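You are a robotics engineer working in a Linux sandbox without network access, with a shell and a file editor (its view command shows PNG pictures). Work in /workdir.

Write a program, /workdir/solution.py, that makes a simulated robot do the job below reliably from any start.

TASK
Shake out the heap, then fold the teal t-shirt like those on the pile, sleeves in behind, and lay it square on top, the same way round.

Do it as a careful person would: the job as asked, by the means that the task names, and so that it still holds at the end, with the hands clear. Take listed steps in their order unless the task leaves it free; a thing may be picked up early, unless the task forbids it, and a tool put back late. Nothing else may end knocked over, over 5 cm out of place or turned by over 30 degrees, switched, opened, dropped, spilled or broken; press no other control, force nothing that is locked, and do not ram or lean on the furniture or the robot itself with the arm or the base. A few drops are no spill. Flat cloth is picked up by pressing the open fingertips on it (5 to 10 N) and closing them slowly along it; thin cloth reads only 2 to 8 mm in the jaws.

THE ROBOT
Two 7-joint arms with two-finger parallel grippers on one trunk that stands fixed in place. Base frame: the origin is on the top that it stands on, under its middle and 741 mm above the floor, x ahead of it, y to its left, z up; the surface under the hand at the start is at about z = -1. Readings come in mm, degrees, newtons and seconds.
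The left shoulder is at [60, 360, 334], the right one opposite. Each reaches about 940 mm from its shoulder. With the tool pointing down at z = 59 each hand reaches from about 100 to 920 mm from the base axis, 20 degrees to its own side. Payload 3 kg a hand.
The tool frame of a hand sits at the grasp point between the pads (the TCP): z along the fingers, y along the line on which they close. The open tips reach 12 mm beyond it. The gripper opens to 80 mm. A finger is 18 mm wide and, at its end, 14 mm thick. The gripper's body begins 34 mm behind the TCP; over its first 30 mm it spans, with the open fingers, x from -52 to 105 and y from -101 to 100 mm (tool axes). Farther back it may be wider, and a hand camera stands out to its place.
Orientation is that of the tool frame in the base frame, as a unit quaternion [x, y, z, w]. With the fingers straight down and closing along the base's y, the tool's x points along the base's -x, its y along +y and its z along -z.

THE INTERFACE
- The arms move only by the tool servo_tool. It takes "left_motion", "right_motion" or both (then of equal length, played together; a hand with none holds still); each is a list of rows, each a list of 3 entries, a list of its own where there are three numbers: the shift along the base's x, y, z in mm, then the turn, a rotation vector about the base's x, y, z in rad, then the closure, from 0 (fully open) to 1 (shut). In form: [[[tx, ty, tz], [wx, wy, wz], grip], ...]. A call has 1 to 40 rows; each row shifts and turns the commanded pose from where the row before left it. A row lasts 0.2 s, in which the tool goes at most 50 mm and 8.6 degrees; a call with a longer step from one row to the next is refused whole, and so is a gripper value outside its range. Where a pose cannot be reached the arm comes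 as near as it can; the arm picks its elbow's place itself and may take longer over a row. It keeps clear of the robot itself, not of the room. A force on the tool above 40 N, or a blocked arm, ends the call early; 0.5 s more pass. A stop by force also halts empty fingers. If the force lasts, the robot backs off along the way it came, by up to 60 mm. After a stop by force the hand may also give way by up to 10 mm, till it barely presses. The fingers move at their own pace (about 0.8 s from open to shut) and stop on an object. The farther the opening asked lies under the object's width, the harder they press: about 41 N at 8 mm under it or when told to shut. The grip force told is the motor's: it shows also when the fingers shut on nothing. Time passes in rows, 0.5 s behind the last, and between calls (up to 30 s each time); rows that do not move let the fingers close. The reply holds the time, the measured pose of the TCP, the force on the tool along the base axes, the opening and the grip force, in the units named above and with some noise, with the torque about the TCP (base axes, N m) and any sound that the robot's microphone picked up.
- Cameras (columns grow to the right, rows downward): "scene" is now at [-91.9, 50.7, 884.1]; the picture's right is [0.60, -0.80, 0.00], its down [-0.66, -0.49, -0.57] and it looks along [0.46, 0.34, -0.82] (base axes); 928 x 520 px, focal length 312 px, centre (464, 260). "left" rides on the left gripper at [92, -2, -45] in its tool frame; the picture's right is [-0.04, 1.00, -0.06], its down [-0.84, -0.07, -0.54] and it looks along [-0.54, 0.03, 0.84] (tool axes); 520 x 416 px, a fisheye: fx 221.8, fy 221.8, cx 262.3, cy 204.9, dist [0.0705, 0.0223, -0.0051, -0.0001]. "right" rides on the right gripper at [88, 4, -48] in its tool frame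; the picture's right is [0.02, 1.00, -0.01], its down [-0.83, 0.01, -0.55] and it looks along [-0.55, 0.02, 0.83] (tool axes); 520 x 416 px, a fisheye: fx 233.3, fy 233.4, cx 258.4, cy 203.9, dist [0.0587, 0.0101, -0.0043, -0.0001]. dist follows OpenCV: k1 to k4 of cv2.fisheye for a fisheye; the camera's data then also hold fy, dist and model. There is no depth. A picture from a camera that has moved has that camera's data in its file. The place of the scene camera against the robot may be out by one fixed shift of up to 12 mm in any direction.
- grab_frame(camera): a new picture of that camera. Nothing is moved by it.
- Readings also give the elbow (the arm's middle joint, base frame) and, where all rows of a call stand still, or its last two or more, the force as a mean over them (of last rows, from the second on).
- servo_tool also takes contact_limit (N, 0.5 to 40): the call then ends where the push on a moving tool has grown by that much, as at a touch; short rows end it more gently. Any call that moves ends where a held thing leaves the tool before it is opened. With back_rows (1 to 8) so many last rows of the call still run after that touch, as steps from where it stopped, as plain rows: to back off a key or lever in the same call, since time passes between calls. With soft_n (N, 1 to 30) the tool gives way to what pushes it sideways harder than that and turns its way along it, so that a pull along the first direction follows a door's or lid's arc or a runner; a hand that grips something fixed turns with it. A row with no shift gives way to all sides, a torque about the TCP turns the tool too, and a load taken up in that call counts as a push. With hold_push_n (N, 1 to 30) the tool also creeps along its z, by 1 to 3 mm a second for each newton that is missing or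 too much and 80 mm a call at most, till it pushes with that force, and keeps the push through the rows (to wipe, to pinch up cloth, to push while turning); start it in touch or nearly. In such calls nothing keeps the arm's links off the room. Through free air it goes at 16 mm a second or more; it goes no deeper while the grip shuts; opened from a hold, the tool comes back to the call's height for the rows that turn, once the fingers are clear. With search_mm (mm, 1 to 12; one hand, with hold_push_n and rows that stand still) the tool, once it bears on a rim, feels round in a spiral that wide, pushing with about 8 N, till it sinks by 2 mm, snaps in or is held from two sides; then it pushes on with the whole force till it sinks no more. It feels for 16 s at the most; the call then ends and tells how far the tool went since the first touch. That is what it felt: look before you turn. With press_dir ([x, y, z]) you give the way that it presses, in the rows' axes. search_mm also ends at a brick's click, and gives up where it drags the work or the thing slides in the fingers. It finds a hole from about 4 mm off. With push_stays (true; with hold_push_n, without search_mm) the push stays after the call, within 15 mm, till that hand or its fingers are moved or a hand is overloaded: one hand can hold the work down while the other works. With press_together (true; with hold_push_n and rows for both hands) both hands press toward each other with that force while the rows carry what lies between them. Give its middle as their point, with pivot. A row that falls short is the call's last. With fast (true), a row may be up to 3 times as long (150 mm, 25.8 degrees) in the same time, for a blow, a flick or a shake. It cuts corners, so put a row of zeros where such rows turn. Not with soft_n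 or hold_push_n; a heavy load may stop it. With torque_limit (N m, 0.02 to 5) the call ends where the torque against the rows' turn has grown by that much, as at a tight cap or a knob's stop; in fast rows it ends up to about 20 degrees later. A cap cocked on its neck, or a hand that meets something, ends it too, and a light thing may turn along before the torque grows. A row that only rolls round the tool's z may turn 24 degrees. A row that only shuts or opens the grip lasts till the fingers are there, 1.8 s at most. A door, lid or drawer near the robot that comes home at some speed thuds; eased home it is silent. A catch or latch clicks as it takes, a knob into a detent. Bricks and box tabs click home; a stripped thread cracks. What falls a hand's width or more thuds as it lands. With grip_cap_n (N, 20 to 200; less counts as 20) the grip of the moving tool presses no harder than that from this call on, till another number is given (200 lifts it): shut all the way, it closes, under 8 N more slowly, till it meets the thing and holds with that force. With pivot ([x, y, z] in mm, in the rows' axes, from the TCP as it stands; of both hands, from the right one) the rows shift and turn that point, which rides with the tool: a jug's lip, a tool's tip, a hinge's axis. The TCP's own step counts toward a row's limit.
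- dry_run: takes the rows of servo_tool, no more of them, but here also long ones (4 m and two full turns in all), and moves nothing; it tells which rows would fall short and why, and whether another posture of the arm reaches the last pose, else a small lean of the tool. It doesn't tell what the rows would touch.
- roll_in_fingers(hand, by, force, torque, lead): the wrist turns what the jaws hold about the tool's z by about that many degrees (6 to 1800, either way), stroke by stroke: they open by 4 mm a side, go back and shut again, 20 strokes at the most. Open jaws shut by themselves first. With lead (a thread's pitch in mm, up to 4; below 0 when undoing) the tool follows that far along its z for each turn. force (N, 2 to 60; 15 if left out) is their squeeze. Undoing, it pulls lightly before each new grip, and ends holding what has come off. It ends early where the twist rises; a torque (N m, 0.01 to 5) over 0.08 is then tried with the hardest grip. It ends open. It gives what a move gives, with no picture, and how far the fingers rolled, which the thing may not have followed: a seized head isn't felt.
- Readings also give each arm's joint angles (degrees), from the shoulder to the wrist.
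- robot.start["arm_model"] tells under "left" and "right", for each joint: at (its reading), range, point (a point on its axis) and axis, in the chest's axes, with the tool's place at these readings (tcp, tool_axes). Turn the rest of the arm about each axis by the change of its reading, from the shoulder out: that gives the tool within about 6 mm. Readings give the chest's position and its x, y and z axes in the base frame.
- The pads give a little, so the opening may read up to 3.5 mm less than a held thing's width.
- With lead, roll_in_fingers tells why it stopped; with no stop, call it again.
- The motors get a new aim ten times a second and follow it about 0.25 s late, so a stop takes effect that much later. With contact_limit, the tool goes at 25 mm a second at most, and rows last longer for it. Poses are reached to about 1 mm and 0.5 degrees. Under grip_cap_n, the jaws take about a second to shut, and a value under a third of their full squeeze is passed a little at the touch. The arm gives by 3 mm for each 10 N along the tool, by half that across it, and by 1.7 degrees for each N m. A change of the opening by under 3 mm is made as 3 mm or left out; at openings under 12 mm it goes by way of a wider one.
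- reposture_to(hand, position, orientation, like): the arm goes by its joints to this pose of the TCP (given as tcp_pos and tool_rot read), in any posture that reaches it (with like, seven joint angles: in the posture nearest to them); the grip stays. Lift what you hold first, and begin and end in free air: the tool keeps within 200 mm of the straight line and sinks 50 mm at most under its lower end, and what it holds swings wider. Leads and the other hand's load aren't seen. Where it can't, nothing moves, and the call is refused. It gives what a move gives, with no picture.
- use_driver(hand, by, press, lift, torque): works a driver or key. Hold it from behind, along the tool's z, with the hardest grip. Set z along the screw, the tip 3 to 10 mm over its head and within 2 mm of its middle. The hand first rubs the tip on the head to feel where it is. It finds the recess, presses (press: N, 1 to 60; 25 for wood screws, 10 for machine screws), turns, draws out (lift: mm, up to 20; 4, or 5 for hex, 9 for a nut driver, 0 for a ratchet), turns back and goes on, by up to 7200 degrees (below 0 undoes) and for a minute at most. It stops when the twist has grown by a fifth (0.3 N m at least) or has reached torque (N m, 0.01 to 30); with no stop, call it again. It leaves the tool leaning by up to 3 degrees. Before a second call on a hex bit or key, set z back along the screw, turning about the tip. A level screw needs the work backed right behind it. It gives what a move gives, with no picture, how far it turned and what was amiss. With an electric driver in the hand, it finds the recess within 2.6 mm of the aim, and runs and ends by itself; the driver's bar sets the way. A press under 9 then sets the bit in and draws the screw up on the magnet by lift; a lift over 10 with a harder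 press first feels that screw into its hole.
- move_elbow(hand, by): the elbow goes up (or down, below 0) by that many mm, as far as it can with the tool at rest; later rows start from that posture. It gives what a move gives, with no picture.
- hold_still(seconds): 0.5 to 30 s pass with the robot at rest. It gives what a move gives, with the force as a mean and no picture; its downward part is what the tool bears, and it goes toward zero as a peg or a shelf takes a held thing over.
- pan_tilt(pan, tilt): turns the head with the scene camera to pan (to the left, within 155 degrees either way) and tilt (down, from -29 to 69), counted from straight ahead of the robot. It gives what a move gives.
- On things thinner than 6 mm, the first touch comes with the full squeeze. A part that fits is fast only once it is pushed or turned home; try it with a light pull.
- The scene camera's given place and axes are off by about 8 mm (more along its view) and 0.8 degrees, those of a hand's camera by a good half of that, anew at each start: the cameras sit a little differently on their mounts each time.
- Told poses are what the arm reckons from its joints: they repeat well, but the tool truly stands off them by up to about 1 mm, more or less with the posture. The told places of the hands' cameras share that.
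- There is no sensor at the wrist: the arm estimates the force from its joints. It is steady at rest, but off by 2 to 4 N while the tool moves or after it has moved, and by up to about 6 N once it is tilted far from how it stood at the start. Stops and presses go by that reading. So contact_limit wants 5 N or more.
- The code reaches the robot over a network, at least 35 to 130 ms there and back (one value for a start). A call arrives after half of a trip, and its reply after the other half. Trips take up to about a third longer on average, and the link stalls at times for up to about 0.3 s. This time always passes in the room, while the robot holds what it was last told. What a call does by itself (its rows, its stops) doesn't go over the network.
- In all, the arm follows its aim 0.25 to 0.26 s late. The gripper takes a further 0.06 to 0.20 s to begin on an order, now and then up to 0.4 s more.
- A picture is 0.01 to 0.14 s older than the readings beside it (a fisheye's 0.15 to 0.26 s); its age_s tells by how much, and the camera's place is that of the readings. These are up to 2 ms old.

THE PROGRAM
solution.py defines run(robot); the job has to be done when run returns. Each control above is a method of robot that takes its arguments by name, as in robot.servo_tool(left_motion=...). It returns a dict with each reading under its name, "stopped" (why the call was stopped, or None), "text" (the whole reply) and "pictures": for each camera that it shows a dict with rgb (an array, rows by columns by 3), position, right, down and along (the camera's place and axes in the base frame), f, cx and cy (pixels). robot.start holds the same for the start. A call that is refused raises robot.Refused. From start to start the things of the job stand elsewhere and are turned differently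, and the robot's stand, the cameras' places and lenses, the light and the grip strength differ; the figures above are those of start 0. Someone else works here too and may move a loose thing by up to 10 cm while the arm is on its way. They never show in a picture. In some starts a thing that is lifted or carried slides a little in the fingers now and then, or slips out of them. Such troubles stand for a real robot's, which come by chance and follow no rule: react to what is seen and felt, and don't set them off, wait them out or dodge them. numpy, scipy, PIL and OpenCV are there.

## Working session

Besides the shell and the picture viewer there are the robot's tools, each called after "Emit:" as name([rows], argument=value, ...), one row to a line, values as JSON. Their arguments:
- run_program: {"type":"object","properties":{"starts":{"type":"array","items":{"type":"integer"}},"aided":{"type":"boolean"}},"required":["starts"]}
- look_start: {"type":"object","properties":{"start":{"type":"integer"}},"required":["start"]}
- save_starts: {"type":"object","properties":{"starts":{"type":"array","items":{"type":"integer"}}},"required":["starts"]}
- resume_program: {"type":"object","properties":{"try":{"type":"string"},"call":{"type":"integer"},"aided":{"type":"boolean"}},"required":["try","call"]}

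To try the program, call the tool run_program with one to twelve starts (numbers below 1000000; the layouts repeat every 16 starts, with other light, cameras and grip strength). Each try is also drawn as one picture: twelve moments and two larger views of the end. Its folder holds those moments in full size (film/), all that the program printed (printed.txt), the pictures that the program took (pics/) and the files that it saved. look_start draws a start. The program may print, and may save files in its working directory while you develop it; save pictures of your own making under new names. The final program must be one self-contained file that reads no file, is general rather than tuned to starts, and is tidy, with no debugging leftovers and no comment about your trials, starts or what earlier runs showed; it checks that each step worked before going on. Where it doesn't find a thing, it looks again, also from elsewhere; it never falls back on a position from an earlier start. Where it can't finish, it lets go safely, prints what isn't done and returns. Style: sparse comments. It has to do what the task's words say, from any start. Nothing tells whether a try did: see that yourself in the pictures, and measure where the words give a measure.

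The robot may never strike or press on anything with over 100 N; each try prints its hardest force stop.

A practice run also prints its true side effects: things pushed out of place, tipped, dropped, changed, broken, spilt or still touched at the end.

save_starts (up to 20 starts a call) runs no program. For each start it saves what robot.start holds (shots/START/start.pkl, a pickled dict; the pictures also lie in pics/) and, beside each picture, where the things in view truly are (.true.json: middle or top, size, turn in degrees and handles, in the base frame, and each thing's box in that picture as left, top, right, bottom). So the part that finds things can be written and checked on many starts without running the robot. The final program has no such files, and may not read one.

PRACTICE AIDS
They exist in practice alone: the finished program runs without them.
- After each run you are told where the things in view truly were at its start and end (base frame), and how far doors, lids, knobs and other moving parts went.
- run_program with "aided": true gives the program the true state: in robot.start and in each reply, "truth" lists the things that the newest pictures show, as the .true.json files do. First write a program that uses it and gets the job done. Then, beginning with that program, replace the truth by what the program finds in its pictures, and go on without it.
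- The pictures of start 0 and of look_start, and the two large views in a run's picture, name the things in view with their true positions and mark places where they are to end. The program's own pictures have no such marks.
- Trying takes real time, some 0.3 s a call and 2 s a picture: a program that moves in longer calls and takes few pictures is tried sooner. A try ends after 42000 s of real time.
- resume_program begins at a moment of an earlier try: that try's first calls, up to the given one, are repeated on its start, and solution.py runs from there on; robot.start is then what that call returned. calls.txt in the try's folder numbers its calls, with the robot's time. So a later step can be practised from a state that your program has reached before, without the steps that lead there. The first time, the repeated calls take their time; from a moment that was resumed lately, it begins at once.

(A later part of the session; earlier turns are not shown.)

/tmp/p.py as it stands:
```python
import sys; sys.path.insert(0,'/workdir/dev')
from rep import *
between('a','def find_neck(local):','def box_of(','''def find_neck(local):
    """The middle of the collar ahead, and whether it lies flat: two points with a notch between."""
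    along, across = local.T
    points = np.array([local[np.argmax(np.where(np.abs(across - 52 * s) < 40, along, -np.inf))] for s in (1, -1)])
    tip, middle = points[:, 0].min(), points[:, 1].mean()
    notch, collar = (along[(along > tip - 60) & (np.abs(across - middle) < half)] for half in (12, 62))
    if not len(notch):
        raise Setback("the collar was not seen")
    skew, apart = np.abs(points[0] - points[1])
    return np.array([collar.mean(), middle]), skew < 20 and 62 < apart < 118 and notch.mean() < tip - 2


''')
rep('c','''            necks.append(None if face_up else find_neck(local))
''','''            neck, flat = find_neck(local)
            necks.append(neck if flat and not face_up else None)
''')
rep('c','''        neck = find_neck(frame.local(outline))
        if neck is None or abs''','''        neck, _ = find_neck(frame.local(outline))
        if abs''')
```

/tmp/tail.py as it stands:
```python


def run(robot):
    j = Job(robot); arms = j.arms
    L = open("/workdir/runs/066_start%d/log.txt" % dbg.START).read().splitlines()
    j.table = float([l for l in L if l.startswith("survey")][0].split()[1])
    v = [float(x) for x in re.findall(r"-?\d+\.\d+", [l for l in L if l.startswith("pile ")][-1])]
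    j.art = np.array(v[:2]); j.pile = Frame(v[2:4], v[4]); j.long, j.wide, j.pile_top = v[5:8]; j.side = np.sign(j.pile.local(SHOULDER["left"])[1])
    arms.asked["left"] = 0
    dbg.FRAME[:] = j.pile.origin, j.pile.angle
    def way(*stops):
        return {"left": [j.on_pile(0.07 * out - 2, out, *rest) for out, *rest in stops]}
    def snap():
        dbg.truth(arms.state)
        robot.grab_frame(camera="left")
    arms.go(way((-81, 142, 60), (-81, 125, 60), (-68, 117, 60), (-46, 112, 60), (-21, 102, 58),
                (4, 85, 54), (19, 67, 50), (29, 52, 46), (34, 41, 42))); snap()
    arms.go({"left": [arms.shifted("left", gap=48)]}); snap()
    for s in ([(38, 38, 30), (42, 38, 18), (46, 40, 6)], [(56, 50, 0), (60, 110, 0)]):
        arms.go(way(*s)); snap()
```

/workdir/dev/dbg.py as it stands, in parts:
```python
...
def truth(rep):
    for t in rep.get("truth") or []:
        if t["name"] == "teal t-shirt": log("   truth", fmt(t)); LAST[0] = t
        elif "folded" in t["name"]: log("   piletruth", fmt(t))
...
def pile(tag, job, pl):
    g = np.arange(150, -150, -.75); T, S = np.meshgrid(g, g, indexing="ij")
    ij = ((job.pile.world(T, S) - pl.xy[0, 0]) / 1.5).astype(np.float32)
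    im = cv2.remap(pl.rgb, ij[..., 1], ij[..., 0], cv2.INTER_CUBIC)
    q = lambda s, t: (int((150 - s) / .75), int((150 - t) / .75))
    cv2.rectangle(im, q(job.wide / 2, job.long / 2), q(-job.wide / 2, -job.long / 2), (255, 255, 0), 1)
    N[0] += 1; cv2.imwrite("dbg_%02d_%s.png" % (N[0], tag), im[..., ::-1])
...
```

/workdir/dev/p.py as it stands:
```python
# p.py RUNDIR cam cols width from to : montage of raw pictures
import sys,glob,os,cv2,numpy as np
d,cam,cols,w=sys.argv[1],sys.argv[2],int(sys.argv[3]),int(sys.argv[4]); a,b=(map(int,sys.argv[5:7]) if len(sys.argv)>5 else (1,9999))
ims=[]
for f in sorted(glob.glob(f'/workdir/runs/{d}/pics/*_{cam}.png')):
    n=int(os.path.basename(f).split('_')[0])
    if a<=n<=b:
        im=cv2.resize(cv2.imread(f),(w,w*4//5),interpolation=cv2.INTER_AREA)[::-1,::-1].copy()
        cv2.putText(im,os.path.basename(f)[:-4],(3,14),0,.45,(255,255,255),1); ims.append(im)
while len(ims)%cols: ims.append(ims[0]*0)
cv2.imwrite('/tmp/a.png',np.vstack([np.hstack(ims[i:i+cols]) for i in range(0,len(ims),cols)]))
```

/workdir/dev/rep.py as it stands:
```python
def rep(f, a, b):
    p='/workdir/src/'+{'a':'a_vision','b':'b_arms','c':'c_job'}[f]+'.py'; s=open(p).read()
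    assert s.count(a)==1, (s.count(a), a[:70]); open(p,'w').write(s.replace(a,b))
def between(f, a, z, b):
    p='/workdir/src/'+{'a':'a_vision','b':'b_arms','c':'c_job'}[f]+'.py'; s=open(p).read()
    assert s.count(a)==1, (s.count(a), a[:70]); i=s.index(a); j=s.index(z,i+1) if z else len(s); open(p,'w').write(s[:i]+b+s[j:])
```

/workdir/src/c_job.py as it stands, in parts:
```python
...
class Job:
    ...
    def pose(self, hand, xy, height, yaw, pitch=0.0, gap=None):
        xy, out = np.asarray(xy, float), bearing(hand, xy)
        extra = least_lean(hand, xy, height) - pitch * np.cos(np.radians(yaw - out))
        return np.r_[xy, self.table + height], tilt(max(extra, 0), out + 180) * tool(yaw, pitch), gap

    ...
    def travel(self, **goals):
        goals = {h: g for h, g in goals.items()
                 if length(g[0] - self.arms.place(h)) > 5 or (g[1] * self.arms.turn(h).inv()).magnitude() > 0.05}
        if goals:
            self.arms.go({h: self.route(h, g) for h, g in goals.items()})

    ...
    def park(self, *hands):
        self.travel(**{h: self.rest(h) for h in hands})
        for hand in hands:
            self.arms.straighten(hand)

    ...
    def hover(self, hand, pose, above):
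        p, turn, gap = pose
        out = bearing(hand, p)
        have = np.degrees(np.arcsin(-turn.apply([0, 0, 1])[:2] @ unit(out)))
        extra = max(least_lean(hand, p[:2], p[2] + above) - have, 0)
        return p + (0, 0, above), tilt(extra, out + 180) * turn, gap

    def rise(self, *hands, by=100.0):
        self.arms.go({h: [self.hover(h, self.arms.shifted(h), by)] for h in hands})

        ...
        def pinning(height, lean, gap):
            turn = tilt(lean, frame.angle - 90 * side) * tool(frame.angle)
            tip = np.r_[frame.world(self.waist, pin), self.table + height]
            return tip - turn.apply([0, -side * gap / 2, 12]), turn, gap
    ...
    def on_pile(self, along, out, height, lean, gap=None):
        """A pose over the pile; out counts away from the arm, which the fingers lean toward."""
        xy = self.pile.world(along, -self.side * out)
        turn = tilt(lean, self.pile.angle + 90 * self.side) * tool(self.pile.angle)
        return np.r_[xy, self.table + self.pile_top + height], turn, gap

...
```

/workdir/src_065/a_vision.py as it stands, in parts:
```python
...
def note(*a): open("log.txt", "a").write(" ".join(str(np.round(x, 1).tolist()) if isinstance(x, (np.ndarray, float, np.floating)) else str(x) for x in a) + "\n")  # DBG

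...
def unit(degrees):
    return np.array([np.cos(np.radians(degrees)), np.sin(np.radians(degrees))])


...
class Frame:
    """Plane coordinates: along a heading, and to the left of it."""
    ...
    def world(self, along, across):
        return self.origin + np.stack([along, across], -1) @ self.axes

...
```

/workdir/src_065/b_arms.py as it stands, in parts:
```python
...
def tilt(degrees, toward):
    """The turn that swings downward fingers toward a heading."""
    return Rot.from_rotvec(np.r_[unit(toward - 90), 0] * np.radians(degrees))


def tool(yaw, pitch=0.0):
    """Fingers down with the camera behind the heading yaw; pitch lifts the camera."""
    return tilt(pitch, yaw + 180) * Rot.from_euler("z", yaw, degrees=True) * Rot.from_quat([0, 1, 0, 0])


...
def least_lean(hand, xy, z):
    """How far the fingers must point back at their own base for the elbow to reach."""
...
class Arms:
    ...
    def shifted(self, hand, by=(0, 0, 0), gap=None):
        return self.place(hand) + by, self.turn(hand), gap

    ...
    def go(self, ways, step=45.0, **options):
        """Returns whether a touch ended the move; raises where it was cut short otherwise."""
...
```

Emit:
resume_program(try="066_start110", call=106, aided=true)

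```text
start 110: the program ran to its end; ended at 230 s after 8 calls; force stops 0; side effects: none; picture: runs/069_start110/film.png
truly, at the start (base frame, mm): teal t-shirt middle [290.0, 431.0, 22.0], its own corners (two of the hem, then the upper outer ends) [[212.0, 418.0, -8.0], [283.0, 434.0, -8.0], [351.0, 339.0, -9.0], [227.0, 501.0, -9.0]], the middle of its top edge [376.0, 419.0, -5.0], 20% lying open; centre cap middle [237.0, 627.0, 9.0], turned 98.0 degrees; clock movement middle [299.0, 711.0, 22.0], turned -82.0 degrees; hour hand middle [189.0, 606.0, 7.0], turned -172.0 degrees; dial nut middle [229.0, 686.0, 8.0], turned 98.0 degrees; hour marker middle [151.0, 544.0, 6.0], turned 98.0 degrees; clock parts board middle [213.0, 654.0, -1.0], turned -82.0 degrees
truly, at the end (base frame, mm): teal t-shirt middle [-66.0, 606.0, 42.0], its own corners (two of the hem, then the upper outer ends) [[28.0, 669.0, 34.0], [-5.0, 546.0, 46.0], [-39.0, 672.0, 25.0], [-48.0, 566.0, 38.0]], the middle of its top edge [41.0, 608.0, 34.0], 24% lying open; folded teal t-shirt middle [-59.0, 565.0, 19.0]; folded teal t-shirt middle [-55.0, 572.0, 0.0]; hour marker middle [93.0, 658.0, 6.0], turned 98.0 degrees; hour marker middle [99.0, 618.0, 6.0], turned 98.0 degrees; quarter marker middle [88.0, 697.0, 6.0], turned 98.0 degrees; quarter marker middle [104.0, 578.0, 6.0], turned 98.0 degrees; hour marker middle [82.0, 737.0, 6.0], turned 98.0 degrees; hour marker middle [109.0, 539.0, 6.0], turned 98.0 degrees; hour marker middle [135.0, 663.0, 6.0], turned 98.0 degrees; hour marker middle [140.0, 624.0, 6.0], turned 98.0 degrees; quarter marker middle [129.0, 703.0, 6.0], turned 98.0 degrees; quarter marker middle [146.0, 584.0, 6.0],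 turned 98.0 degrees; hour marker middle [151.0, 544.0, 6.0], turned 98.0 degrees; hour hand middle [189.0, 606.0, 7.0], turned -172.0 degrees; minute hand middle [174.0, 718.0, 7.0], turned -172.0 degrees
```

```bash
cd /workdir; grep -v piletruth runs/069_start110/log.txt | cut -c1-200; python3 dev/p.py 069_start110 left 4 360
```

```text
  .run<<module> t=224/62 l[-63, 603, 63] g8.2 f[-1, -2, 1] q[-120, 14, 8, 150, -13, 59, -93] 
   truth corners (-90,37,69)(-104,-88,42)(96,-85,48)(95,40,39) top 90 own (86,24,49)(45,-72,46)(16,40,56)(3,-48,38) neck (92,-26,34) open 0.20
  .run<<module> t=225/78 l[-63, 603, 63] g48.2 f[-1, -3, 1] q[-120, 14, 8, 150, -13, 58, -93] 
   truth corners (-92,55,56)(-103,-82,41)(95,-86,45)(96,55,31) top 83 own (89,34,44)(45,-68,45)(21,55,47)(4,-42,39) neck (94,-24,34) open 0.22
  .run<<module> t=227/96 l[-63, 615, 63] g48.2 f[1, -1, 1] q[-122, 1, 5, 172, -8, 12, -100] 
   truth corners (-89,72,65)(-100,-56,42)(97,-63,46)(97,84,37) top 91 own (91,61,46)(47,-41,45)(23,73,63)(6,-14,38) neck (96,-2,35) open 0.21
  .run<<module> t=230/127 l[-65, 629, 133] g48.5 f[1, -1, -1] q[-72, -26, -56, 172, -44, 31, -77] 
   truth corners (-100,-41,42)(99,-51,45)(109,94,32)(-92,117,48) top 70 own (99,86,33)(48,-30,46)(33,99,25)(8,-4,38) neck (103,23,34) open 0.24
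```

View /tmp/a.png

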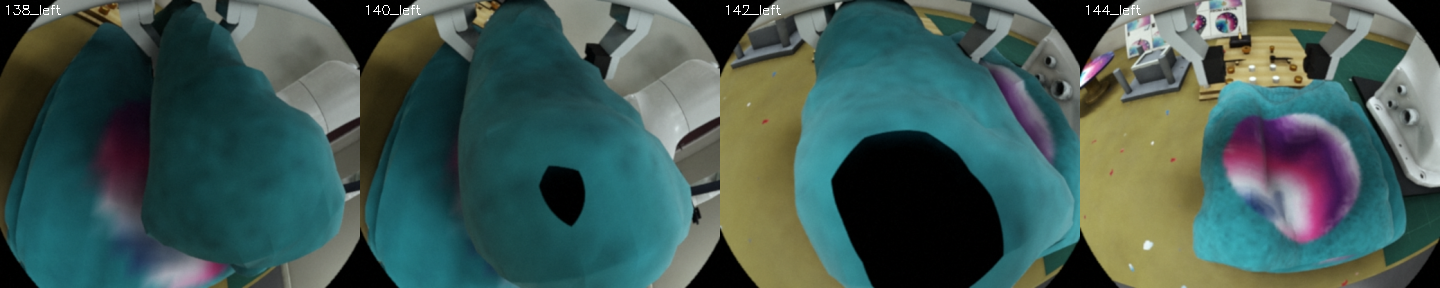

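```bash
cd /workdir; python3 - <<'EOF'
s=open('/tmp/tail.py').read()
s=s[:s.index('    arms.go({"left": [arms.shifted("left", gap=48)]})')]+'''    def pinning(z, lean, gap, out=dbg.var("pinout", 28)):
        mid = j.pile.world(0, -j.side * (out + gap / 2 + 4))
        p, turn, _ = j.on_pile(0, out, z, max(lean, least_lean("left", mid, j.pile_top + 25) - 5))
        return p - turn.apply([0, j.side * gap / 2, 12]), turn, gap
    arms.go({"left": [pinning(26, 32, 0), pinning(20, 24, 0), pinning(16, 18, 0)]}); snap()
    arms.go({"left": [pinning(16 - 2 * k, 16 - 10 * k, 14 + 66 * k) for k in np.linspace(0, 1, 8)]}); snap()
    j.rise("left", by=70); snap()
'''
open('/tmp/tail.py','w').write(s)
EOF
cat src/a_vision.py src/b_arms.py src/c_job.py /tmp/tail.py > solution.py
```

```text
(no output)
```

Emit:
resume_program(try="066_start110", call=106, aided=true)

```text
start 110: the program ran to its end; ended at 229 s after 8 calls; force stops 0; side effects: none; picture: runs/070_start110/film.png
truly, at the start (base frame, mm): teal t-shirt middle [290.0, 431.0, 22.0], its own corners (two of the hem, then the upper outer ends) [[212.0, 418.0, -8.0], [283.0, 434.0, -8.0], [351.0, 339.0, -9.0], [227.0, 501.0, -9.0]], the middle of its top edge [376.0, 419.0, -5.0], 20% lying open; centre cap middle [237.0, 627.0, 9.0], turned 98.0 degrees; clock movement middle [299.0, 711.0, 22.0], turned -82.0 degrees; hour hand middle [189.0, 606.0, 7.0], turned -172.0 degrees; dial nut middle [229.0, 686.0, 8.0], turned 98.0 degrees; hour marker middle [151.0, 544.0, 6.0], turned 98.0 degrees; clock parts board middle [213.0, 654.0, -1.0], turned -82.0 degrees
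truly, at the end (base frame, mm): teal t-shirt middle [-64.0, 571.0, 42.0], its own corners (two of the hem, then the upper outer ends) [[28.0, 617.0, 49.0], [-4.0, 520.0, 45.0], [-43.0, 641.0, 34.0], [-49.0, 537.0, 36.0]], the middle of its top edge [37.0, 568.0, 34.0], 21% lying open; folded teal t-shirt middle [-59.0, 566.0, 18.0]; folded teal t-shirt middle [-55.0, 572.0, -1.0]; hour marker middle [93.0, 658.0, 6.0], turned 98.0 degrees; quarter marker middle [88.0, 697.0, 6.0], turned 98.0 degrees; hour marker middle [99.0, 618.0, 6.0], turned 98.0 degrees; hour marker middle [82.0, 737.0, 6.0], turned 98.0 degrees; quarter marker middle [104.0, 578.0, 6.0], turned 98.0 degrees; hour marker middle [109.0, 539.0, 6.0], turned 98.0 degrees; hour marker middle [135.0, 663.0, 6.0], turned 98.0 degrees; quarter marker middle [129.0, 703.0, 6.0], turned 98.0 degrees; hour marker middle [140.0, 624.0, 6.0], turned 98.0 degrees; hour marker middle [124.0, 743.0, 6.0], turned 98.0 degrees; quarter marker middle [146.0, 584.0, 6.0], turned 98.0 degrees; hour marker middle [151.0, 544.0, 6.0], turned 98.0 degrees; hour hand middle [189.0, 606.0, 7.0], turned -172.0 degrees
```

```bash
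cd /workdir; grep -v piletruth runs/070_start110/log.txt | cut -c1-200; python3 dev/p.py 070_start110 left 4 360
```

```text
  .run<<module> t=224/56 l[-63, 603, 63] g8.2 f[-1, -2, 1] q[-120, 14, 8, 150, -13, 59, -93] 
   truth corners (-90,37,69)(-104,-88,42)(96,-85,48)(95,40,39) top 90 own (86,24,49)(45,-72,46)(16,40,56)(3,-48,38) neck (92,-26,34) open 0.20
  .run<<module> t=225/87 l[-62, 600, 51] g8.2 f[0, -2, 3] q[-122, 5, 5, 167, -13, 26, -95] 
   truth corners (-81,43,44)(-99,-83,36)(87,-84,36)(95,38,33) top 81 own (83,14,47)(43,-63,46)(17,40,48)(3,-41,37) neck (92,-24,34) open 0.18
  .run<<module> t=227/123 l[-68, 637, 44] g79.9 f[-1, -2, 0] q[-122, 8, 4, 167, -13, 11, -96] 
   truth corners (-88,57,61)(-103,-71,44)(96,-69,44)(103,46,41) top 83 own (88,30,49)(44,-54,45)(24,70,35)(3,-30,36) neck (92,-14,35) open 0.20
  .rise<run t=229/137 l[-69, 638, 114] g79.9 f[0, 0, 0] q[-125, -10, 12, 169, 1, 26, -106] 
   truth corners (-89,63,57)(-103,-73,43)(96,-73,43)(105,51,38) top 84 own (91,34,49)(45,-56,45)(25,68,34)(3,-33,36) neck (93,-15,34) open 0.21
```

View /tmp/a.png

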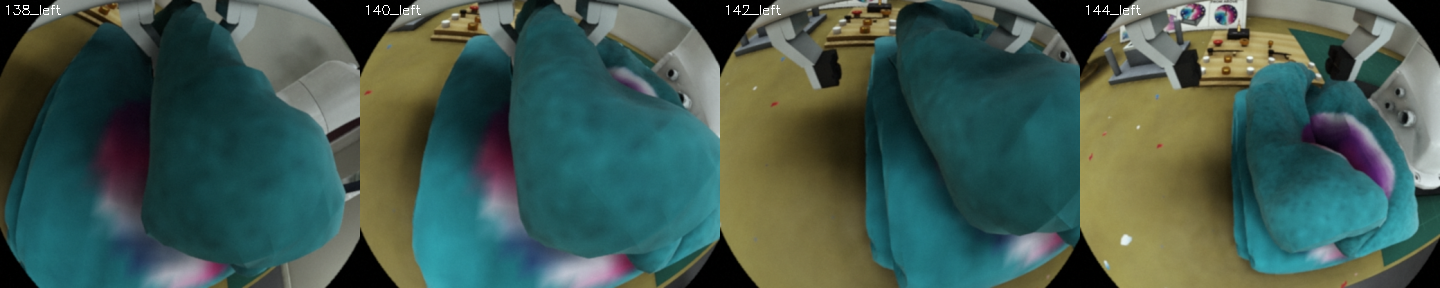

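```bash
cd /workdir; python3 - <<'EOF'
s=open('/tmp/tail.py').read()
s=s[:s.index('    def pinning')]+'''    arms.go({"left": [arms.shifted("left", gap=48)]})
    arms.go(way((50, 41, 40))); snap()
    arms.go(way((51, 37, 30), (52, 31, 20), (52, 24, 10))); snap()
    arms.go(way(*[(52 + 16 * k, 24 - k, 10 - 3 * k, 48 + 32 * k) for k in np.linspace(0.25, 1, 4)], (68, 23, 7))); snap()
    j.rise("left", by=70); snap()
'''
open('/tmp/tail.py','w').write(s)
EOF
cat src/a_vision.py src/b_arms.py src/c_job.py /tmp/tail.py > solution.py
```

```text
(no output)
```

Emit:
resume_program(try="066_start110", call=106, aided=true)

```text
start 110: the program ran to its end; ended at 231 s after 11 calls; force stops 0; side effects: none; picture: runs/071_start110/film.png
truly, at the start (base frame, mm): teal t-shirt middle [290.0, 431.0, 22.0], its own corners (two of the hem, then the upper outer ends) [[212.0, 418.0, -8.0], [283.0, 434.0, -8.0], [351.0, 339.0, -9.0], [227.0, 501.0, -9.0]], the middle of its top edge [376.0, 419.0, -5.0], 20% lying open; centre cap middle [237.0, 627.0, 9.0], turned 98.0 degrees; clock movement middle [299.0, 711.0, 22.0], turned -82.0 degrees; hour hand middle [189.0, 606.0, 7.0], turned -172.0 degrees; dial nut middle [229.0, 686.0, 8.0], turned 98.0 degrees; hour marker middle [151.0, 544.0, 6.0], turned 98.0 degrees; clock parts board middle [213.0, 654.0, -1.0], turned -82.0 degrees
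truly, at the end (base frame, mm): teal t-shirt middle [-64.0, 587.0, 44.0], its own corners (two of the hem, then the upper outer ends) [[28.0, 636.0, 46.0], [-3.0, 530.0, 45.0], [-43.0, 655.0, 36.0], [-48.0, 550.0, 38.0]], the middle of its top edge [39.0, 582.0, 34.0], 22% lying open; folded teal t-shirt middle [-59.0, 565.0, 19.0]; folded teal t-shirt middle [-55.0, 572.0, 0.0]; quarter marker middle [88.0, 697.0, 6.0], turned 98.0 degrees; hour marker middle [99.0, 618.0, 6.0], turned 98.0 degrees; hour marker middle [82.0, 737.0, 6.0], turned 98.0 degrees; quarter marker middle [104.0, 578.0, 6.0], turned 98.0 degrees; hour marker middle [109.0, 539.0, 6.0], turned 98.0 degrees; hour marker middle [135.0, 663.0, 6.0], turned 98.0 degrees; quarter marker middle [129.0, 703.0, 6.0], turned 98.0 degrees; hour marker middle [140.0, 624.0, 6.0], turned 98.0 degrees; hour marker middle [124.0, 743.0, 6.0], turned 98.0 degrees; quarter marker middle [146.0, 584.0, 6.0], turned 98.0 degrees; hour marker middle [151.0, 544.0, 6.0], turned 98.0 degrees; hour hand middle [189.0, 606.0, 7.0], turned -172.0 degrees; minute hand middle [174.0, 718.0, 7.0], turned -172.0 degrees
```

```bash
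cd /workdir; grep -v piletruth runs/071_start110/log.txt | cut -c1-200; python3 dev/p.py 071_start110 left 5 300
```

```text
  .run<<module> t=224/91 l[-63, 603, 63] g8.2 f[-1, -2, 1] q[-120, 14, 8, 150, -13, 59, -93] 
   truth corners (-90,37,69)(-104,-88,42)(96,-85,48)(95,40,39) top 90 own (86,24,49)(45,-72,46)(16,40,56)(3,-48,38) neck (92,-26,34) open 0.20
  .run<<module> t=225/111 l[-63, 603, 63] g48.2 f[-1, -3, 1] q[-120, 14, 8, 150, -13, 58, -93] 
  .run<<module> t=227/125 l[-64, 619, 64] g48.2 f[0, -2, 0] q[-120, 14, 8, 149, -12, 57, -93] 
   truth corners (-102,-66,42)(96,-72,46)(99,67,29)(-91,69,57) top 84 own (92,47,45)(47,-52,45)(22,71,49)(5,-26,39) neck (96,-10,34) open 0.22
  .run<<module> t=228/146 l[-64, 621, 48] g48.2 f[0, -1, 1] q[-122, 6, 4, 168, -14, 16, -95] 
   truth corners (-100,-56,44)(97,-62,48)(101,73,28)(-88,77,57) top 83 own (94,53,45)(47,-43,45)(24,80,45)(7,-17,36) neck (96,-4,34) open 0.21
  .run<<module> t=230/166 l[-65, 636, 45] g79.9 f[0, -2, 0] q[-121, 8, 5, 167, -13, 12, -95] 
   truth corners (-101,-57,44)(98,-61,47)(92,87,28)(-87,90,58) top 82 own (94,54,46)(47,-43,46)(27,84,36)(6,-18,35) neck (97,0,35) open 0.22
  .rise<run t=231/176 l[-64, 637, 115] g79.9 f[0, 0, 0] q[-124, -10, 11, 169, 0, 28, -105] 
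   truth corners (-102,-59,42)(99,-64,46)(91,87,27)(-88,90,57) top 83 own (94,53,46)(48,-46,45)(27,82,36)(6,-20,38) neck (97,-1,34) open 0.22
```

View /tmp/a.png

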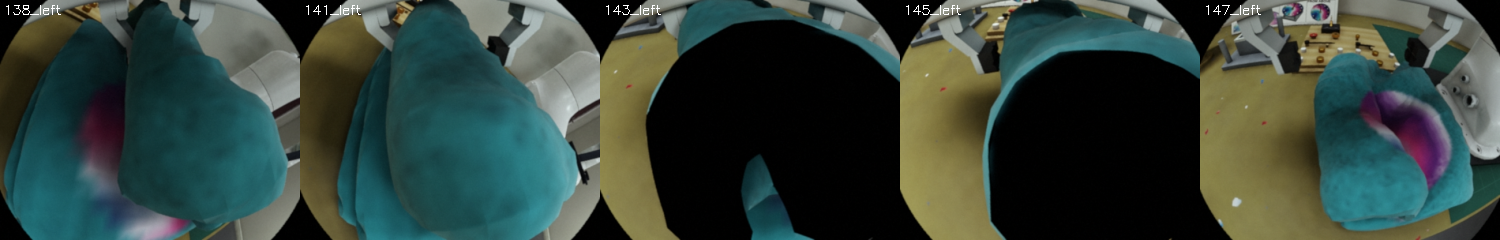

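```bash
cd /workdir; cp /tmp/tail.py /tmp/tail_pin.py; python3 - <<'EOF'
s=open('/tmp/tail.py').read()
s=s[:s.index('    arms.go(way((-81, 142')]+'''    dbg.truth(arms.state)
    arms.go(way((-81, 142, 60), (-81, 125, 60), (-68, 117, 60), (-46, 112, 60))); dbg.truth(arms.state)
    arms.go(way((-21, 102, 58), (4, 85, 52), (19, 67, 45))); snap()
    arms.go({"left": [arms.shifted("left", gap=40)]}); dbg.truth(arms.state)
    arms.go(way((35, 80, 42))); snap()
    arms.go(way((55, 98, 38))); snap()
    arms.go(way((90, 125, 30))); snap()
'''
open('/tmp/tail.py','w').write(s)
EOF
cat src/a_vision.py src/b_arms.py src/c_job.py /tmp/tail.py > solution.py
```

```text
(no output)
```

Emit:
resume_program(try="066_start110", call=106, aided=true)

```text
start 110: the program ran to its end; ended at 228 s after 10 calls; force stops 0; side effects: none; picture: runs/072_start110/film.png
truly, at the start (base frame, mm): teal t-shirt middle [290.0, 431.0, 22.0], its own corners (two of the hem, then the upper outer ends) [[212.0, 418.0, -8.0], [283.0, 434.0, -8.0], [351.0, 339.0, -9.0], [227.0, 501.0, -9.0]], the middle of its top edge [376.0, 419.0, -5.0], 20% lying open; centre cap middle [237.0, 627.0, 9.0], turned 98.0 degrees; clock movement middle [299.0, 711.0, 22.0], turned -82.0 degrees; hour hand middle [189.0, 606.0, 7.0], turned -172.0 degrees; dial nut middle [229.0, 686.0, 8.0], turned 98.0 degrees; hour marker middle [151.0, 544.0, 6.0], turned 98.0 degrees; clock parts board middle [213.0, 654.0, -1.0], turned -82.0 degrees
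truly, at the end (base frame, mm): teal t-shirt middle [-67.0, 613.0, 41.0], its own corners (two of the hem, then the upper outer ends) [[18.0, 674.0, 31.0], [1.0, 557.0, 46.0], [-47.0, 674.0, 15.0], [-47.0, 573.0, 39.0]], the middle of its top edge [38.0, 627.0, 34.0], 24% lying open; folded teal t-shirt middle [-59.0, 565.0, 19.0]; folded teal t-shirt middle [-55.0, 572.0, 0.0]; quarter marker middle [88.0, 697.0, 6.0], turned 98.0 degrees; hour marker middle [93.0, 658.0, 6.0], turned 98.0 degrees; hour marker middle [82.0, 737.0, 6.0], turned 98.0 degrees; hour marker middle [99.0, 618.0, 6.0], turned 98.0 degrees; quarter marker middle [104.0, 578.0, 6.0], turned 98.0 degrees; hour marker middle [124.0, 743.0, 6.0], turned 98.0 degrees; hour marker middle [140.0, 624.0, 6.0], turned 98.0 degrees; hour marker middle [109.0, 539.0, 6.0], turned 98.0 degrees; quarter marker middle [146.0, 584.0, 6.0], turned 98.0 degrees; hour marker middle [151.0, 544.0, 6.0], turned 98.0 degrees; hour hand middle [189.0, 606.0, 7.0], turned -172.0 degrees; clock parts board middle [213.0, 654.0, -1.0], turned -82.0 degrees; dial nut middle [229.0, 686.0, 8.0], turned 98.0 degrees
```

Emit:
resume_program(try="066_start108", call=106, aided=true)

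```text
start 108: the program ran to its end; ended at 243 s after 10 calls; force stops 0; side effects: none; picture: runs/073_start108/film.png
truly, at the start (base frame, mm): teal t-shirt middle [369.0, 353.0, 30.0], its own corners (two of the hem, then the upper outer ends) [[294.0, 326.0, 0.0], [361.0, 354.0, 0.0], [443.0, 271.0, -1.0], [295.0, 411.0, -1.0]], the middle of its top edge [455.0, 354.0, 3.0], 20% lying open; centre cap middle [293.0, 626.0, 17.0], turned 94.0 degrees; clock movement middle [361.0, 706.0, 30.0], turned -86.0 degrees; hour hand middle [245.0, 608.0, 15.0], turned -176.0 degrees; dial nut middle [289.0, 686.0, 16.0], turned 94.0 degrees; hour marker middle [203.0, 550.0, 14.0], turned 94.0 degrees; quarter marker middle [200.0, 590.0, 14.0], turned 94.0 degrees; clock parts board middle [271.0, 655.0, 7.0], turned -86.0 degrees; hour marker middle [197.0, 630.0, 14.0], turned 94.0 degrees; hour marker middle [161.0, 547.0, 14.0], turned 94.0 degrees; rubber washer middle [285.0, 746.0, 14.0], turned 94.0 degrees; quarter marker middle [158.0, 587.0, 14.0], turned 94.0 degrees; hour marker middle [194.0, 669.0, 14.0], turned 94.0 degrees; minute hand middle [237.0, 721.0, 15.0], turned -176.0 degrees; hour marker middle [155.0, 627.0, 14.0], turned 94.0 degrees
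truly, at the end (base frame, mm): teal t-shirt middle [-15.0, 643.0, 52.0], its own corners (two of the hem, then the upper outer ends) [[63.0, 717.0, 57.0], [79.0, 613.0, 49.0], [14.0, 697.0, 39.0], [4.0, 604.0, 51.0]], the middle of its top edge [86.0, 667.0, 41.0], 25% lying open; folded teal t-shirt middle [-13.0, 653.0, 27.0]; folded teal t-shirt middle [-9.0, 661.0, 8.0]; hour marker middle [147.0, 746.0, 14.0], turned 94.0 degrees; quarter marker middle [149.0, 706.0, 14.0], turned 94.0 degrees; hour marker middle [152.0, 666.0, 14.0], turned 94.0 degrees; hour marker middle [189.0, 749.0, 14.0], turned 94.0 degrees; hour marker middle [155.0, 627.0, 14.0], turned 94.0 degrees; quarter marker middle [191.0, 709.0, 14.0], turned 94.0 degrees; hour marker middle [194.0, 669.0, 14.0], turned 94.0 degrees; hour marker middle [197.0, 630.0, 14.0], turned 94.0 degrees; minute hand middle [237.0, 721.0, 15.0], turned -176.0 degrees; hour marker middle [161.0, 547.0, 14.0], turned 94.0 degrees; quarter marker middle [200.0, 590.0, 14.0], turned 94.0 degrees; clock parts board middle [271.0, 655.0, 7.0], turned -86.0 degrees; hour hand middle [245.0, 608.0, 15.0], turned -176.0 degrees
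```

```bash
cd /workdir; for d in 072_start110 073_start108; do grep " truth" runs/$d/log.txt | cut -c1-200; python3 dev/p.py $d left 4 300; cp /tmp/a.png /tmp/$d.png; done; python3 -c "
import cv2,numpy as np
cv2.imwrite('/tmp/a.png',np.vstack([cv2.imread('/tmp/%s.png'%d) for d in ('072_start110','073_start108')]))"
```

```text
   truth corners (-81,-49,82)(-105,-121,152)(92,-122,75)(82,-65,154) top 210 own (76,-78,159)(43,-109,76)(9,-76,182)(-1,-99,100) neck (75,-109,123) open 0.11
   truth corners (-96,-37,127)(-112,-111,46)(95,-117,30)(83,-29,96) top 153 own (77,-42,100)(41,-110,35)(10,-42,126)(-2,-85,49) neck (78,-81,68) open 0.14
   truth corners (-90,25,88)(-106,-94,36)(95,-100,41)(92,34,58) top 111 own (84,21,60)(44,-84,46)(16,25,82)(2,-57,39) neck (90,-22,32) open 0.20
   truth corners (-90,37,67)(-105,-93,37)(95,-99,42)(84,47,39) top 102 own (80,30,48)(44,-82,46)(17,36,71)(3,-54,39) neck (92,-23,32) open 0.21
   truth corners (-89,49,74)(-101,-75,38)(99,-80,42)(81,69,45) top 112 own (78,52,50)(47,-62,46)(16,53,84)(5,-34,40) neck (94,-3,32) open 0.20
   truth corners (-87,67,90)(-95,-43,40)(105,-45,37)(83,96,67) top 128 own (80,78,68)(53,-29,45)(18,73,104)(10,0,40) neck (92,33,32) open 0.19
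   truth corners (-98,120,26)(-96,-41,43)(101,-39,39)(108,106,35) top 65 own (90,93,32)(55,-19,46)(27,100,13)(11,2,39) neck (102,44,34) open 0.24
   truth corners (-100,-123,195)(99,-151,103)(83,-65,192)(-110,-73,208) top 220 own (75,-81,179)(71,-134,113)(12,-81,193)(6,-107,112) neck (72,-94,133) open 0.11
   truth corners (-107,-42,153)(-101,-111,67)(103,-124,54)(80,-24,127) top 169 own (77,-47,123)(73,-105,60)(14,-46,136)(8,-90,62) neck (72,-59,76) open 0.14
   truth corners (-102,18,107)(-95,-94,50)(104,-97,44)(82,45,77) top 131 own (82,22,80)(78,-60,51)(18,21,91)(4,-55,52) neck (85,-6,42) open 0.20
   truth corners (-103,42,78)(-95,-97,47)(104,-101,43)(85,45,61) top 113 own (82,20,63)(78,-62,49)(19,26,72)(5,-58,51) neck (90,-10,40) open 0.22
   truth corners (-104,44,77)(-95,-97,47)(103,-101,44)(86,47,56) top 110 own (82,21,57)(79,-61,49)(29,33,44)(5,-57,51) neck (93,-10,40) open 0.22
   truth corners (-111,67,47)(-95,-96,50)(103,-98,47)(85,69,41) top 77 own (82,45,57)(80,-58,49)(30,34,39)(4,-55,51) neck (96,-6,41) open 0.25
   truth corners (-111,66,47)(-95,-96,50)(103,-98,47)(85,69,41) top 77 own (82,45,57)(80,-59,49)(30,34,39)(4,-55,51) neck (96,-7,41) open 0.25
```

View /tmp/a.png

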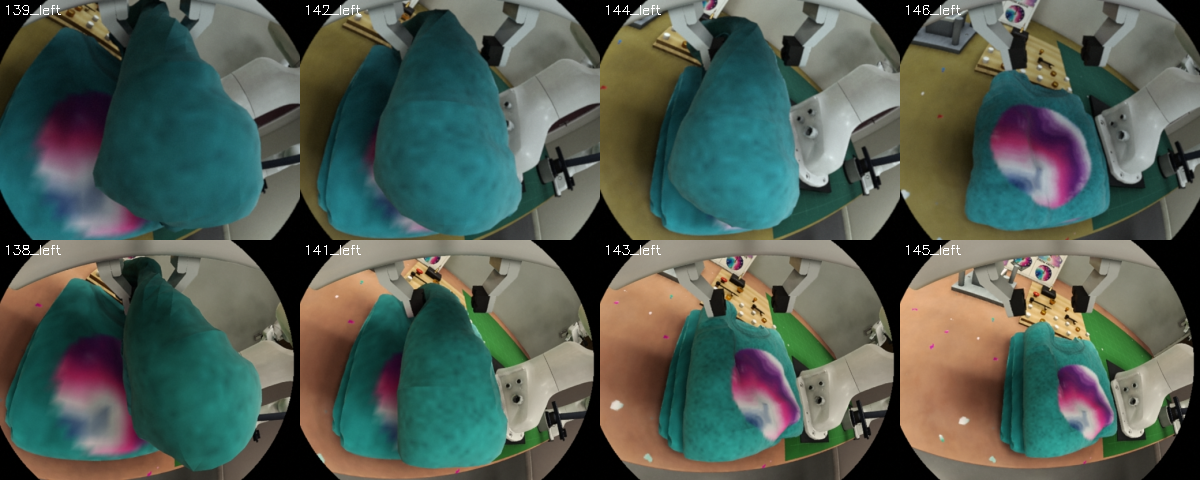

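```bash
cd /workdir; python3 - <<'EOF'
s=open('/tmp/tail.py').read()
s=s[:s.index('    dbg.truth(arms.state)\n    arms.go(way((-81, 142')]+'''    arms.go(way((-81, 142, 60), (-81, 125, 60), (-68, 117, 60), (-46, 112, 60), (-21, 102, 58), (4, 85, 52), (19, 67, 45)))
    arms.go({"left": [arms.shifted("left", gap=40)]}); dbg.truth(arms.state)
    arms.go(way((135, 150, 45)), step=149, fast=True); snap()
'''
open('/tmp/tail.py','w').write(s)
EOF
cat src/a_vision.py src/b_arms.py src/c_job.py /tmp/tail.py > solution.py
```

```text
(no output)
```

Emit:
resume_program(try="066_start110", call=106, aided=true)

```text
start 110: the program ran to its end; ended at 226 s after 4 calls; force stops 0; side effects: none; picture: runs/074_start110/film.png
truly, at the start (base frame, mm): teal t-shirt middle [290.0, 431.0, 22.0], its own corners (two of the hem, then the upper outer ends) [[212.0, 418.0, -8.0], [283.0, 434.0, -8.0], [351.0, 339.0, -9.0], [227.0, 501.0, -9.0]], the middle of its top edge [376.0, 419.0, -5.0], 20% lying open; centre cap middle [237.0, 627.0, 9.0], turned 98.0 degrees; clock movement middle [299.0, 711.0, 22.0], turned -82.0 degrees; hour hand middle [189.0, 606.0, 7.0], turned -172.0 degrees; dial nut middle [229.0, 686.0, 8.0], turned 98.0 degrees; hour marker middle [151.0, 544.0, 6.0], turned 98.0 degrees; clock parts board middle [213.0, 654.0, -1.0], turned -82.0 degrees
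truly, at the end (base frame, mm): teal t-shirt middle [-65.0, 576.0, 44.0], its own corners (two of the hem, then the upper outer ends) [[21.0, 638.0, 37.0], [-1.0, 518.0, 46.0], [-46.0, 647.0, 32.0], [-47.0, 538.0, 39.0]], the middle of its top edge [40.0, 581.0, 34.0], 24% lying open; folded teal t-shirt middle [-59.0, 565.0, 19.0]; folded teal t-shirt middle [-55.0, 572.0, 0.0]; hour marker middle [82.0, 737.0, 6.0], turned 98.0 degrees; quarter marker middle [88.0, 697.0, 6.0], turned 98.0 degrees; hour marker middle [93.0, 658.0, 6.0], turned 98.0 degrees; hour marker middle [99.0, 618.0, 6.0], turned 98.0 degrees; hour marker middle [124.0, 743.0, 6.0], turned 98.0 degrees; quarter marker middle [129.0, 703.0, 6.0], turned 98.0 degrees; hour marker middle [135.0, 663.0, 6.0], turned 98.0 degrees; quarter marker middle [104.0, 578.0, 6.0], turned 98.0 degrees; hour marker middle [140.0, 624.0, 6.0], turned 98.0 degrees; hour marker middle [109.0, 539.0, 6.0], turned 98.0 degrees; minute hand middle [174.0, 718.0, 7.0], turned -172.0 degrees; quarter marker middle [146.0, 584.0, 6.0], turned 98.0 degrees; hour marker middle [151.0, 544.0, 6.0], turned 98.0 degrees
```

Emit:
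resume_program(try="066_start108", call=106, aided=true)

```text
start 108: the program ran to its end; ended at 240 s after 4 calls; force stops 0; side effects: none; picture: runs/075_start108/film.png
truly, at the start (base frame, mm): teal t-shirt middle [369.0, 353.0, 30.0], its own corners (two of the hem, then the upper outer ends) [[294.0, 326.0, 0.0], [361.0, 354.0, 0.0], [443.0, 271.0, -1.0], [295.0, 411.0, -1.0]], the middle of its top edge [455.0, 354.0, 3.0], 20% lying open; centre cap middle [293.0, 626.0, 17.0], turned 94.0 degrees; clock movement middle [361.0, 706.0, 30.0], turned -86.0 degrees; hour hand middle [245.0, 608.0, 15.0], turned -176.0 degrees; dial nut middle [289.0, 686.0, 16.0], turned 94.0 degrees; hour marker middle [203.0, 550.0, 14.0], turned 94.0 degrees; quarter marker middle [200.0, 590.0, 14.0], turned 94.0 degrees; clock parts board middle [271.0, 655.0, 7.0], turned -86.0 degrees; hour marker middle [197.0, 630.0, 14.0], turned 94.0 degrees; hour marker middle [161.0, 547.0, 14.0], turned 94.0 degrees; rubber washer middle [285.0, 746.0, 14.0], turned 94.0 degrees; quarter marker middle [158.0, 587.0, 14.0], turned 94.0 degrees; hour marker middle [194.0, 669.0, 14.0], turned 94.0 degrees; minute hand middle [237.0, 721.0, 15.0], turned -176.0 degrees; hour marker middle [155.0, 627.0, 14.0], turned 94.0 degrees
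truly, at the end (base frame, mm): teal t-shirt middle [-15.0, 642.0, 52.0], its own corners (two of the hem, then the upper outer ends) [[63.0, 718.0, 58.0], [79.0, 614.0, 49.0], [14.0, 697.0, 39.0], [5.0, 604.0, 51.0]], the middle of its top edge [86.0, 668.0, 41.0], 25% lying open; folded teal t-shirt middle [-13.0, 653.0, 27.0]; folded teal t-shirt middle [-9.0, 661.0, 8.0]; hour marker middle [147.0, 746.0, 14.0], turned 94.0 degrees; quarter marker middle [149.0, 706.0, 14.0], turned 94.0 degrees; hour marker middle [189.0, 749.0, 14.0], turned 94.0 degrees; quarter marker middle [191.0, 709.0, 14.0], turned 94.0 degrees; hour marker middle [155.0, 627.0, 14.0], turned 94.0 degrees; hour marker middle [194.0, 669.0, 14.0], turned 94.0 degrees; minute hand middle [237.0, 721.0, 15.0], turned -176.0 degrees; hour marker middle [197.0, 630.0, 14.0], turned 94.0 degrees; quarter marker middle [200.0, 590.0, 14.0], turned 94.0 degrees; hour marker middle [161.0, 547.0, 14.0], turned 94.0 degrees; yellow towel middle [430.0, -320.0, 23.0], its own corners [[330.0, -287.0, 22.0], [398.0, -386.0, -1.0], [527.0, -298.0, -1.0], [364.0, -259.0, -1.0]], 19% lying open; clock parts board middle [271.0, 655.0, 7.0], turned -86.0 degrees; rubber washer middle [285.0, 746.0, 14.0], turned 94.0 degrees
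```

```bash
cd /workdir; for d in 074_start110 075_start108; do grep -E " truth|STOP" runs/$d/log.txt | cut -c1-200; python3 dev/p.py $d left 1 400; cp /tmp/a.png /tmp/$d.png; done; python3 -c "
import cv2,numpy as np
cv2.imwrite('/tmp/a.png',np.hstack([cv2.imread('/tmp/%s.png'%d) for d in ('074_start110','075_start108')]))"
```

```text
   truth corners (-92,36,66)(-106,-93,37)(95,-99,44)(82,48,39) top 102 own (78,31,48)(44,-82,46)(16,35,71)(2,-55,39) neck (90,-25,33) open 0.21
   truth corners (-93,83,48)(-102,-74,39)(100,-77,42)(96,80,31) top 78 own (88,56,36)(48,-58,46)(23,76,32)(5,-32,39) neck (98,-2,34) open 0.24
   truth corners (-103,41,78)(-95,-97,48)(104,-101,43)(86,44,61) top 113 own (83,19,63)(78,-62,48)(19,25,72)(5,-59,51) neck (90,-10,40) open 0.22
   truth corners (-112,64,46)(-95,-96,51)(103,-98,47)(86,69,41) top 76 own (82,46,58)(80,-58,49)(30,34,39)(5,-55,51) neck (96,-6,41) open 0.25
```

View /tmp/a.png

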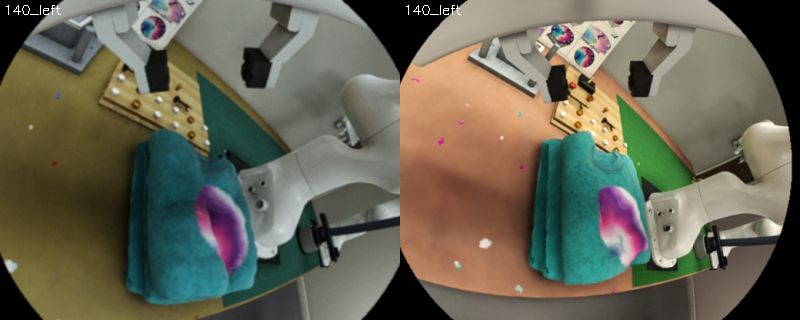

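```bash
cd /workdir; for f in runs/06[2-5]*/log.txt; do if grep -q "^work \[500.0, 1[0-9][0-9]" $f; then echo $f; grep -B3 "travel<lay_on_pile" $f | grep "  \." | cut -c1-120 | head -4;  fi; done; grep -h "  .stack<run" runs/06[35]*/log.txt | cut -c1-110 | head -12
```

```text
runs/063_start71/log.txt
  .travel<stack t=246/1244 l[397, 194, 128] g61.6 f[2, 2, 0] q[14, -4, 13, 162, 24, 20, -171] 
  .stack<run t=257/1435 l[398, 194, 21] g8.5 f[-1, 3, 4] q[9, 21, 20, 157, 36, -1, -184] 
  .stack<run t=259/1475 l[401, 125, 276] g8.5 f[0, 2, -1] q[21, -22, 12, 151, 15, 46, -154] 
  .travel<lay_on_pile t=265/1575 l[-29, 768, 290] g8.2 f[2, 2, 1] q[-70, -23, -32, 146, -15, 55, -79] 
runs/063_start87/log.txt
  .travel<stack t=214/1227 l[391, 182, 128] g46.1 f[0, 1, -1] q[11, -5, 19, 162, 25, 19, -171] 
  .stack<run t=224/1402 l[393, 182, 21] g8.3 f[1, 0, 3] q[8, 21, 21, 158, 23, -1, -174] 
  .stack<run t=226/1439 l[394, 112, 276] g7.7 f[0, 0, -2] q[13, -22, 22, 150, 20, 48, -156] 
  .travel<lay_on_pile t=232/1545 l[-31, 777, 290] g7.4 f[0, 0, -2] q[-77, -20, -25, 144, -10, 54, -83] 
runs/065_start103/log.txt
  .travel<stack t=217/1415 l[375, 198, 129] g62.1 f[-2, 1, 0] q[23, -8, 6, 166, 25, 19, -172] 
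  .stack<run t=224/1499 l[374, 196, 22] g9.4 f[1, -2, 7] q[6, 20, 26, 160, 43, -3, -190] 
  .stack<run t=226/1536 l[378, 128, 277] g9.2 f[0, 0, -1] q[19, -26, 16, 154, 18, 48, -156] 
  .travel<lay_on_pile t=232/1630 l[-33, 775, 290] g9.0 f[0, 0, 0] q[-73, -21, -29, 145, -13, 54, -82] 
runs/065_start96/log.txt
  .travel<stack t=311/1832 l[402, 157, 130] g64.0 f[0, 0, 1] q[11, -2, 20, 159, 21, 20, -163] 
  .stack<run t=317/1899 l[403, 159, 23] g8.1 f[-1, 0, 4] q[10, 22, 20, 156, 15, 0, -163] 
  .stack<run t=319/1931 l[408, 88, 279] g8.1 f[-1, 0, 0] q[13, -18, 23, 146, 18, 47, -152] 
  .travel<lay_on_pile t=326/2043 l[-111, 712, 294] g7.8 f[0, 0, 1] q[-85, -29, -30, 150, -17, 56, -78] 
  .stack<run t=224/1325 l[368, 101, 17] g11.0 f[-3, -1, 3] q[32, 23, 13, 151, 47, 2, -186] 
  .stack<run t=226/1374 l[362, 29, 273] g10.6 f[-2, 0, -1] q[49, -15, -3, 146, 7, 44, -143] 
  .stack<run t=208/1212 l[367, 93, 20] g9.2 f[0, 0, 4] q[26, 23, 17, 153, 28, 0, -170] 
  .stack<run t=210/1247 l[360, 24, 273] g9.2 f[-1, 1, 0] q[40, -15, 7, 145, 11, 44, -145] 
  .stack<run t=257/1435 l[398, 194, 21] g8.5 f[-1, 3, 4] q[9, 21, 20, 157, 36, -1, -184] 
  .stack<run t=259/1475 l[401, 125, 276] g8.5 f[0, 2, -1] q[21, -22, 12, 151, 15, 46, -154] 
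  .stack<run t=230/1320 l[366, 88, 20] g8.7 f[1, 0, 4] q[25, 23, 17, 153, 19, 0, -162] 
  .stack<run t=232/1359 l[361, 18, 275] g8.0 f[2, 0, -2] q[31, -14, 16, 144, 14, 45, -146] 
  .stack<run t=518/3205 l[365, 85, 20] g10.4 f[0, 0, 5] q[22, 23, 18, 154, 8, -1, -152] 
  .stack<run t=520/3234 l[360, 17, 273] g10.1 f[0, 0, -2] q[22, -15, 25, 144, 17, 45, -147] 
  .stack<run t=224/1402 l[393, 182, 21] g8.3 f[1, 0, 3] q[8, 21, 21, 158, 23, -1, -174] 
  .stack<run t=226/1439 l[394, 112, 276] g7.7 f[0, 0, -2] q[13, -22, 22, 150, 20, 48, -156] 
```

```bash
cd /workdir; cp /tmp/tail.py /tmp/tail_place.py; cat > /tmp/tail.py <<'EOF'


def run(robot):
    j = Job(robot); arms = j.arms
    variant = dbg.START // 16
    j.table = 8; side = -1
    j.park("left", "right")
    for origin, angle in (((474, 155), 186.4), ((465, 160), 174), ((470, 70), 180)):
        frame = Frame(origin, angle); pin = 0
        j.travel(left=j.pose("left", frame.world(110, 210), 110, angle + 15, gap=44))
        arms.go({"left": [j.pose("left", frame.world(110, a), z, angle + y, gap=0) for a, z, y in ((210, 16, 15), (100, 110, 0), (0, 55, -12))]})
        def pinning(height, lean, gap):
            turn = tilt(lean, frame.angle - 90 * side) * tool(frame.angle)
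            tip = np.r_[frame.world(110, pin), j.table + height]
            return tip - turn.apply([0, -side * gap / 2, 12]), turn, gap
        lean = -18 if variant < 3 else -8
        arms.go({"left": [pinning(h, lean, 0) for h in (36, 15)]})
        arms.go({"left": [pinning(15, lean, gap) for gap in np.linspace(12, 80, 4)] + [pinning(13, l, 80) for l in (-6, 0, 4, 7)]})
        inward = unit(frame.angle - 90 * side)
        way = [j.hover("left", arms.shifted("left", np.r_[by * inward, up]), 0) for by, up in ((2, 28), (14, 63), (36, 98), (58, 123), (66, 258))]
        if variant == 1:
            way = [(p, tilt(l, frame.angle - 90 * side) * r, g) for (p, r, g), l in zip(way, (0, -7, -14, -20, -20))]
        arms.go({"left": way[:2]})
        if variant == 2: arms.state = robot.move_elbow(hand="left", by=100); note("   ", arms.state["left_joint angles"])
        arms.go({"left": way[2:4]})
        if variant == 2: arms.state = robot.move_elbow(hand="left", by=100); note("   ", arms.state["left_joint angles"])
        arms.go({"left": way[4:]})
        if variant == 0: arms.state = robot.move_elbow(hand="left", by=100); note("   ", arms.state["left_joint angles"])
        j.park("left")
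EOF
cat src/a_vision.py src/b_arms.py src/c_job.py /tmp/tail.py > solution.py
```

```text
(no output)
```

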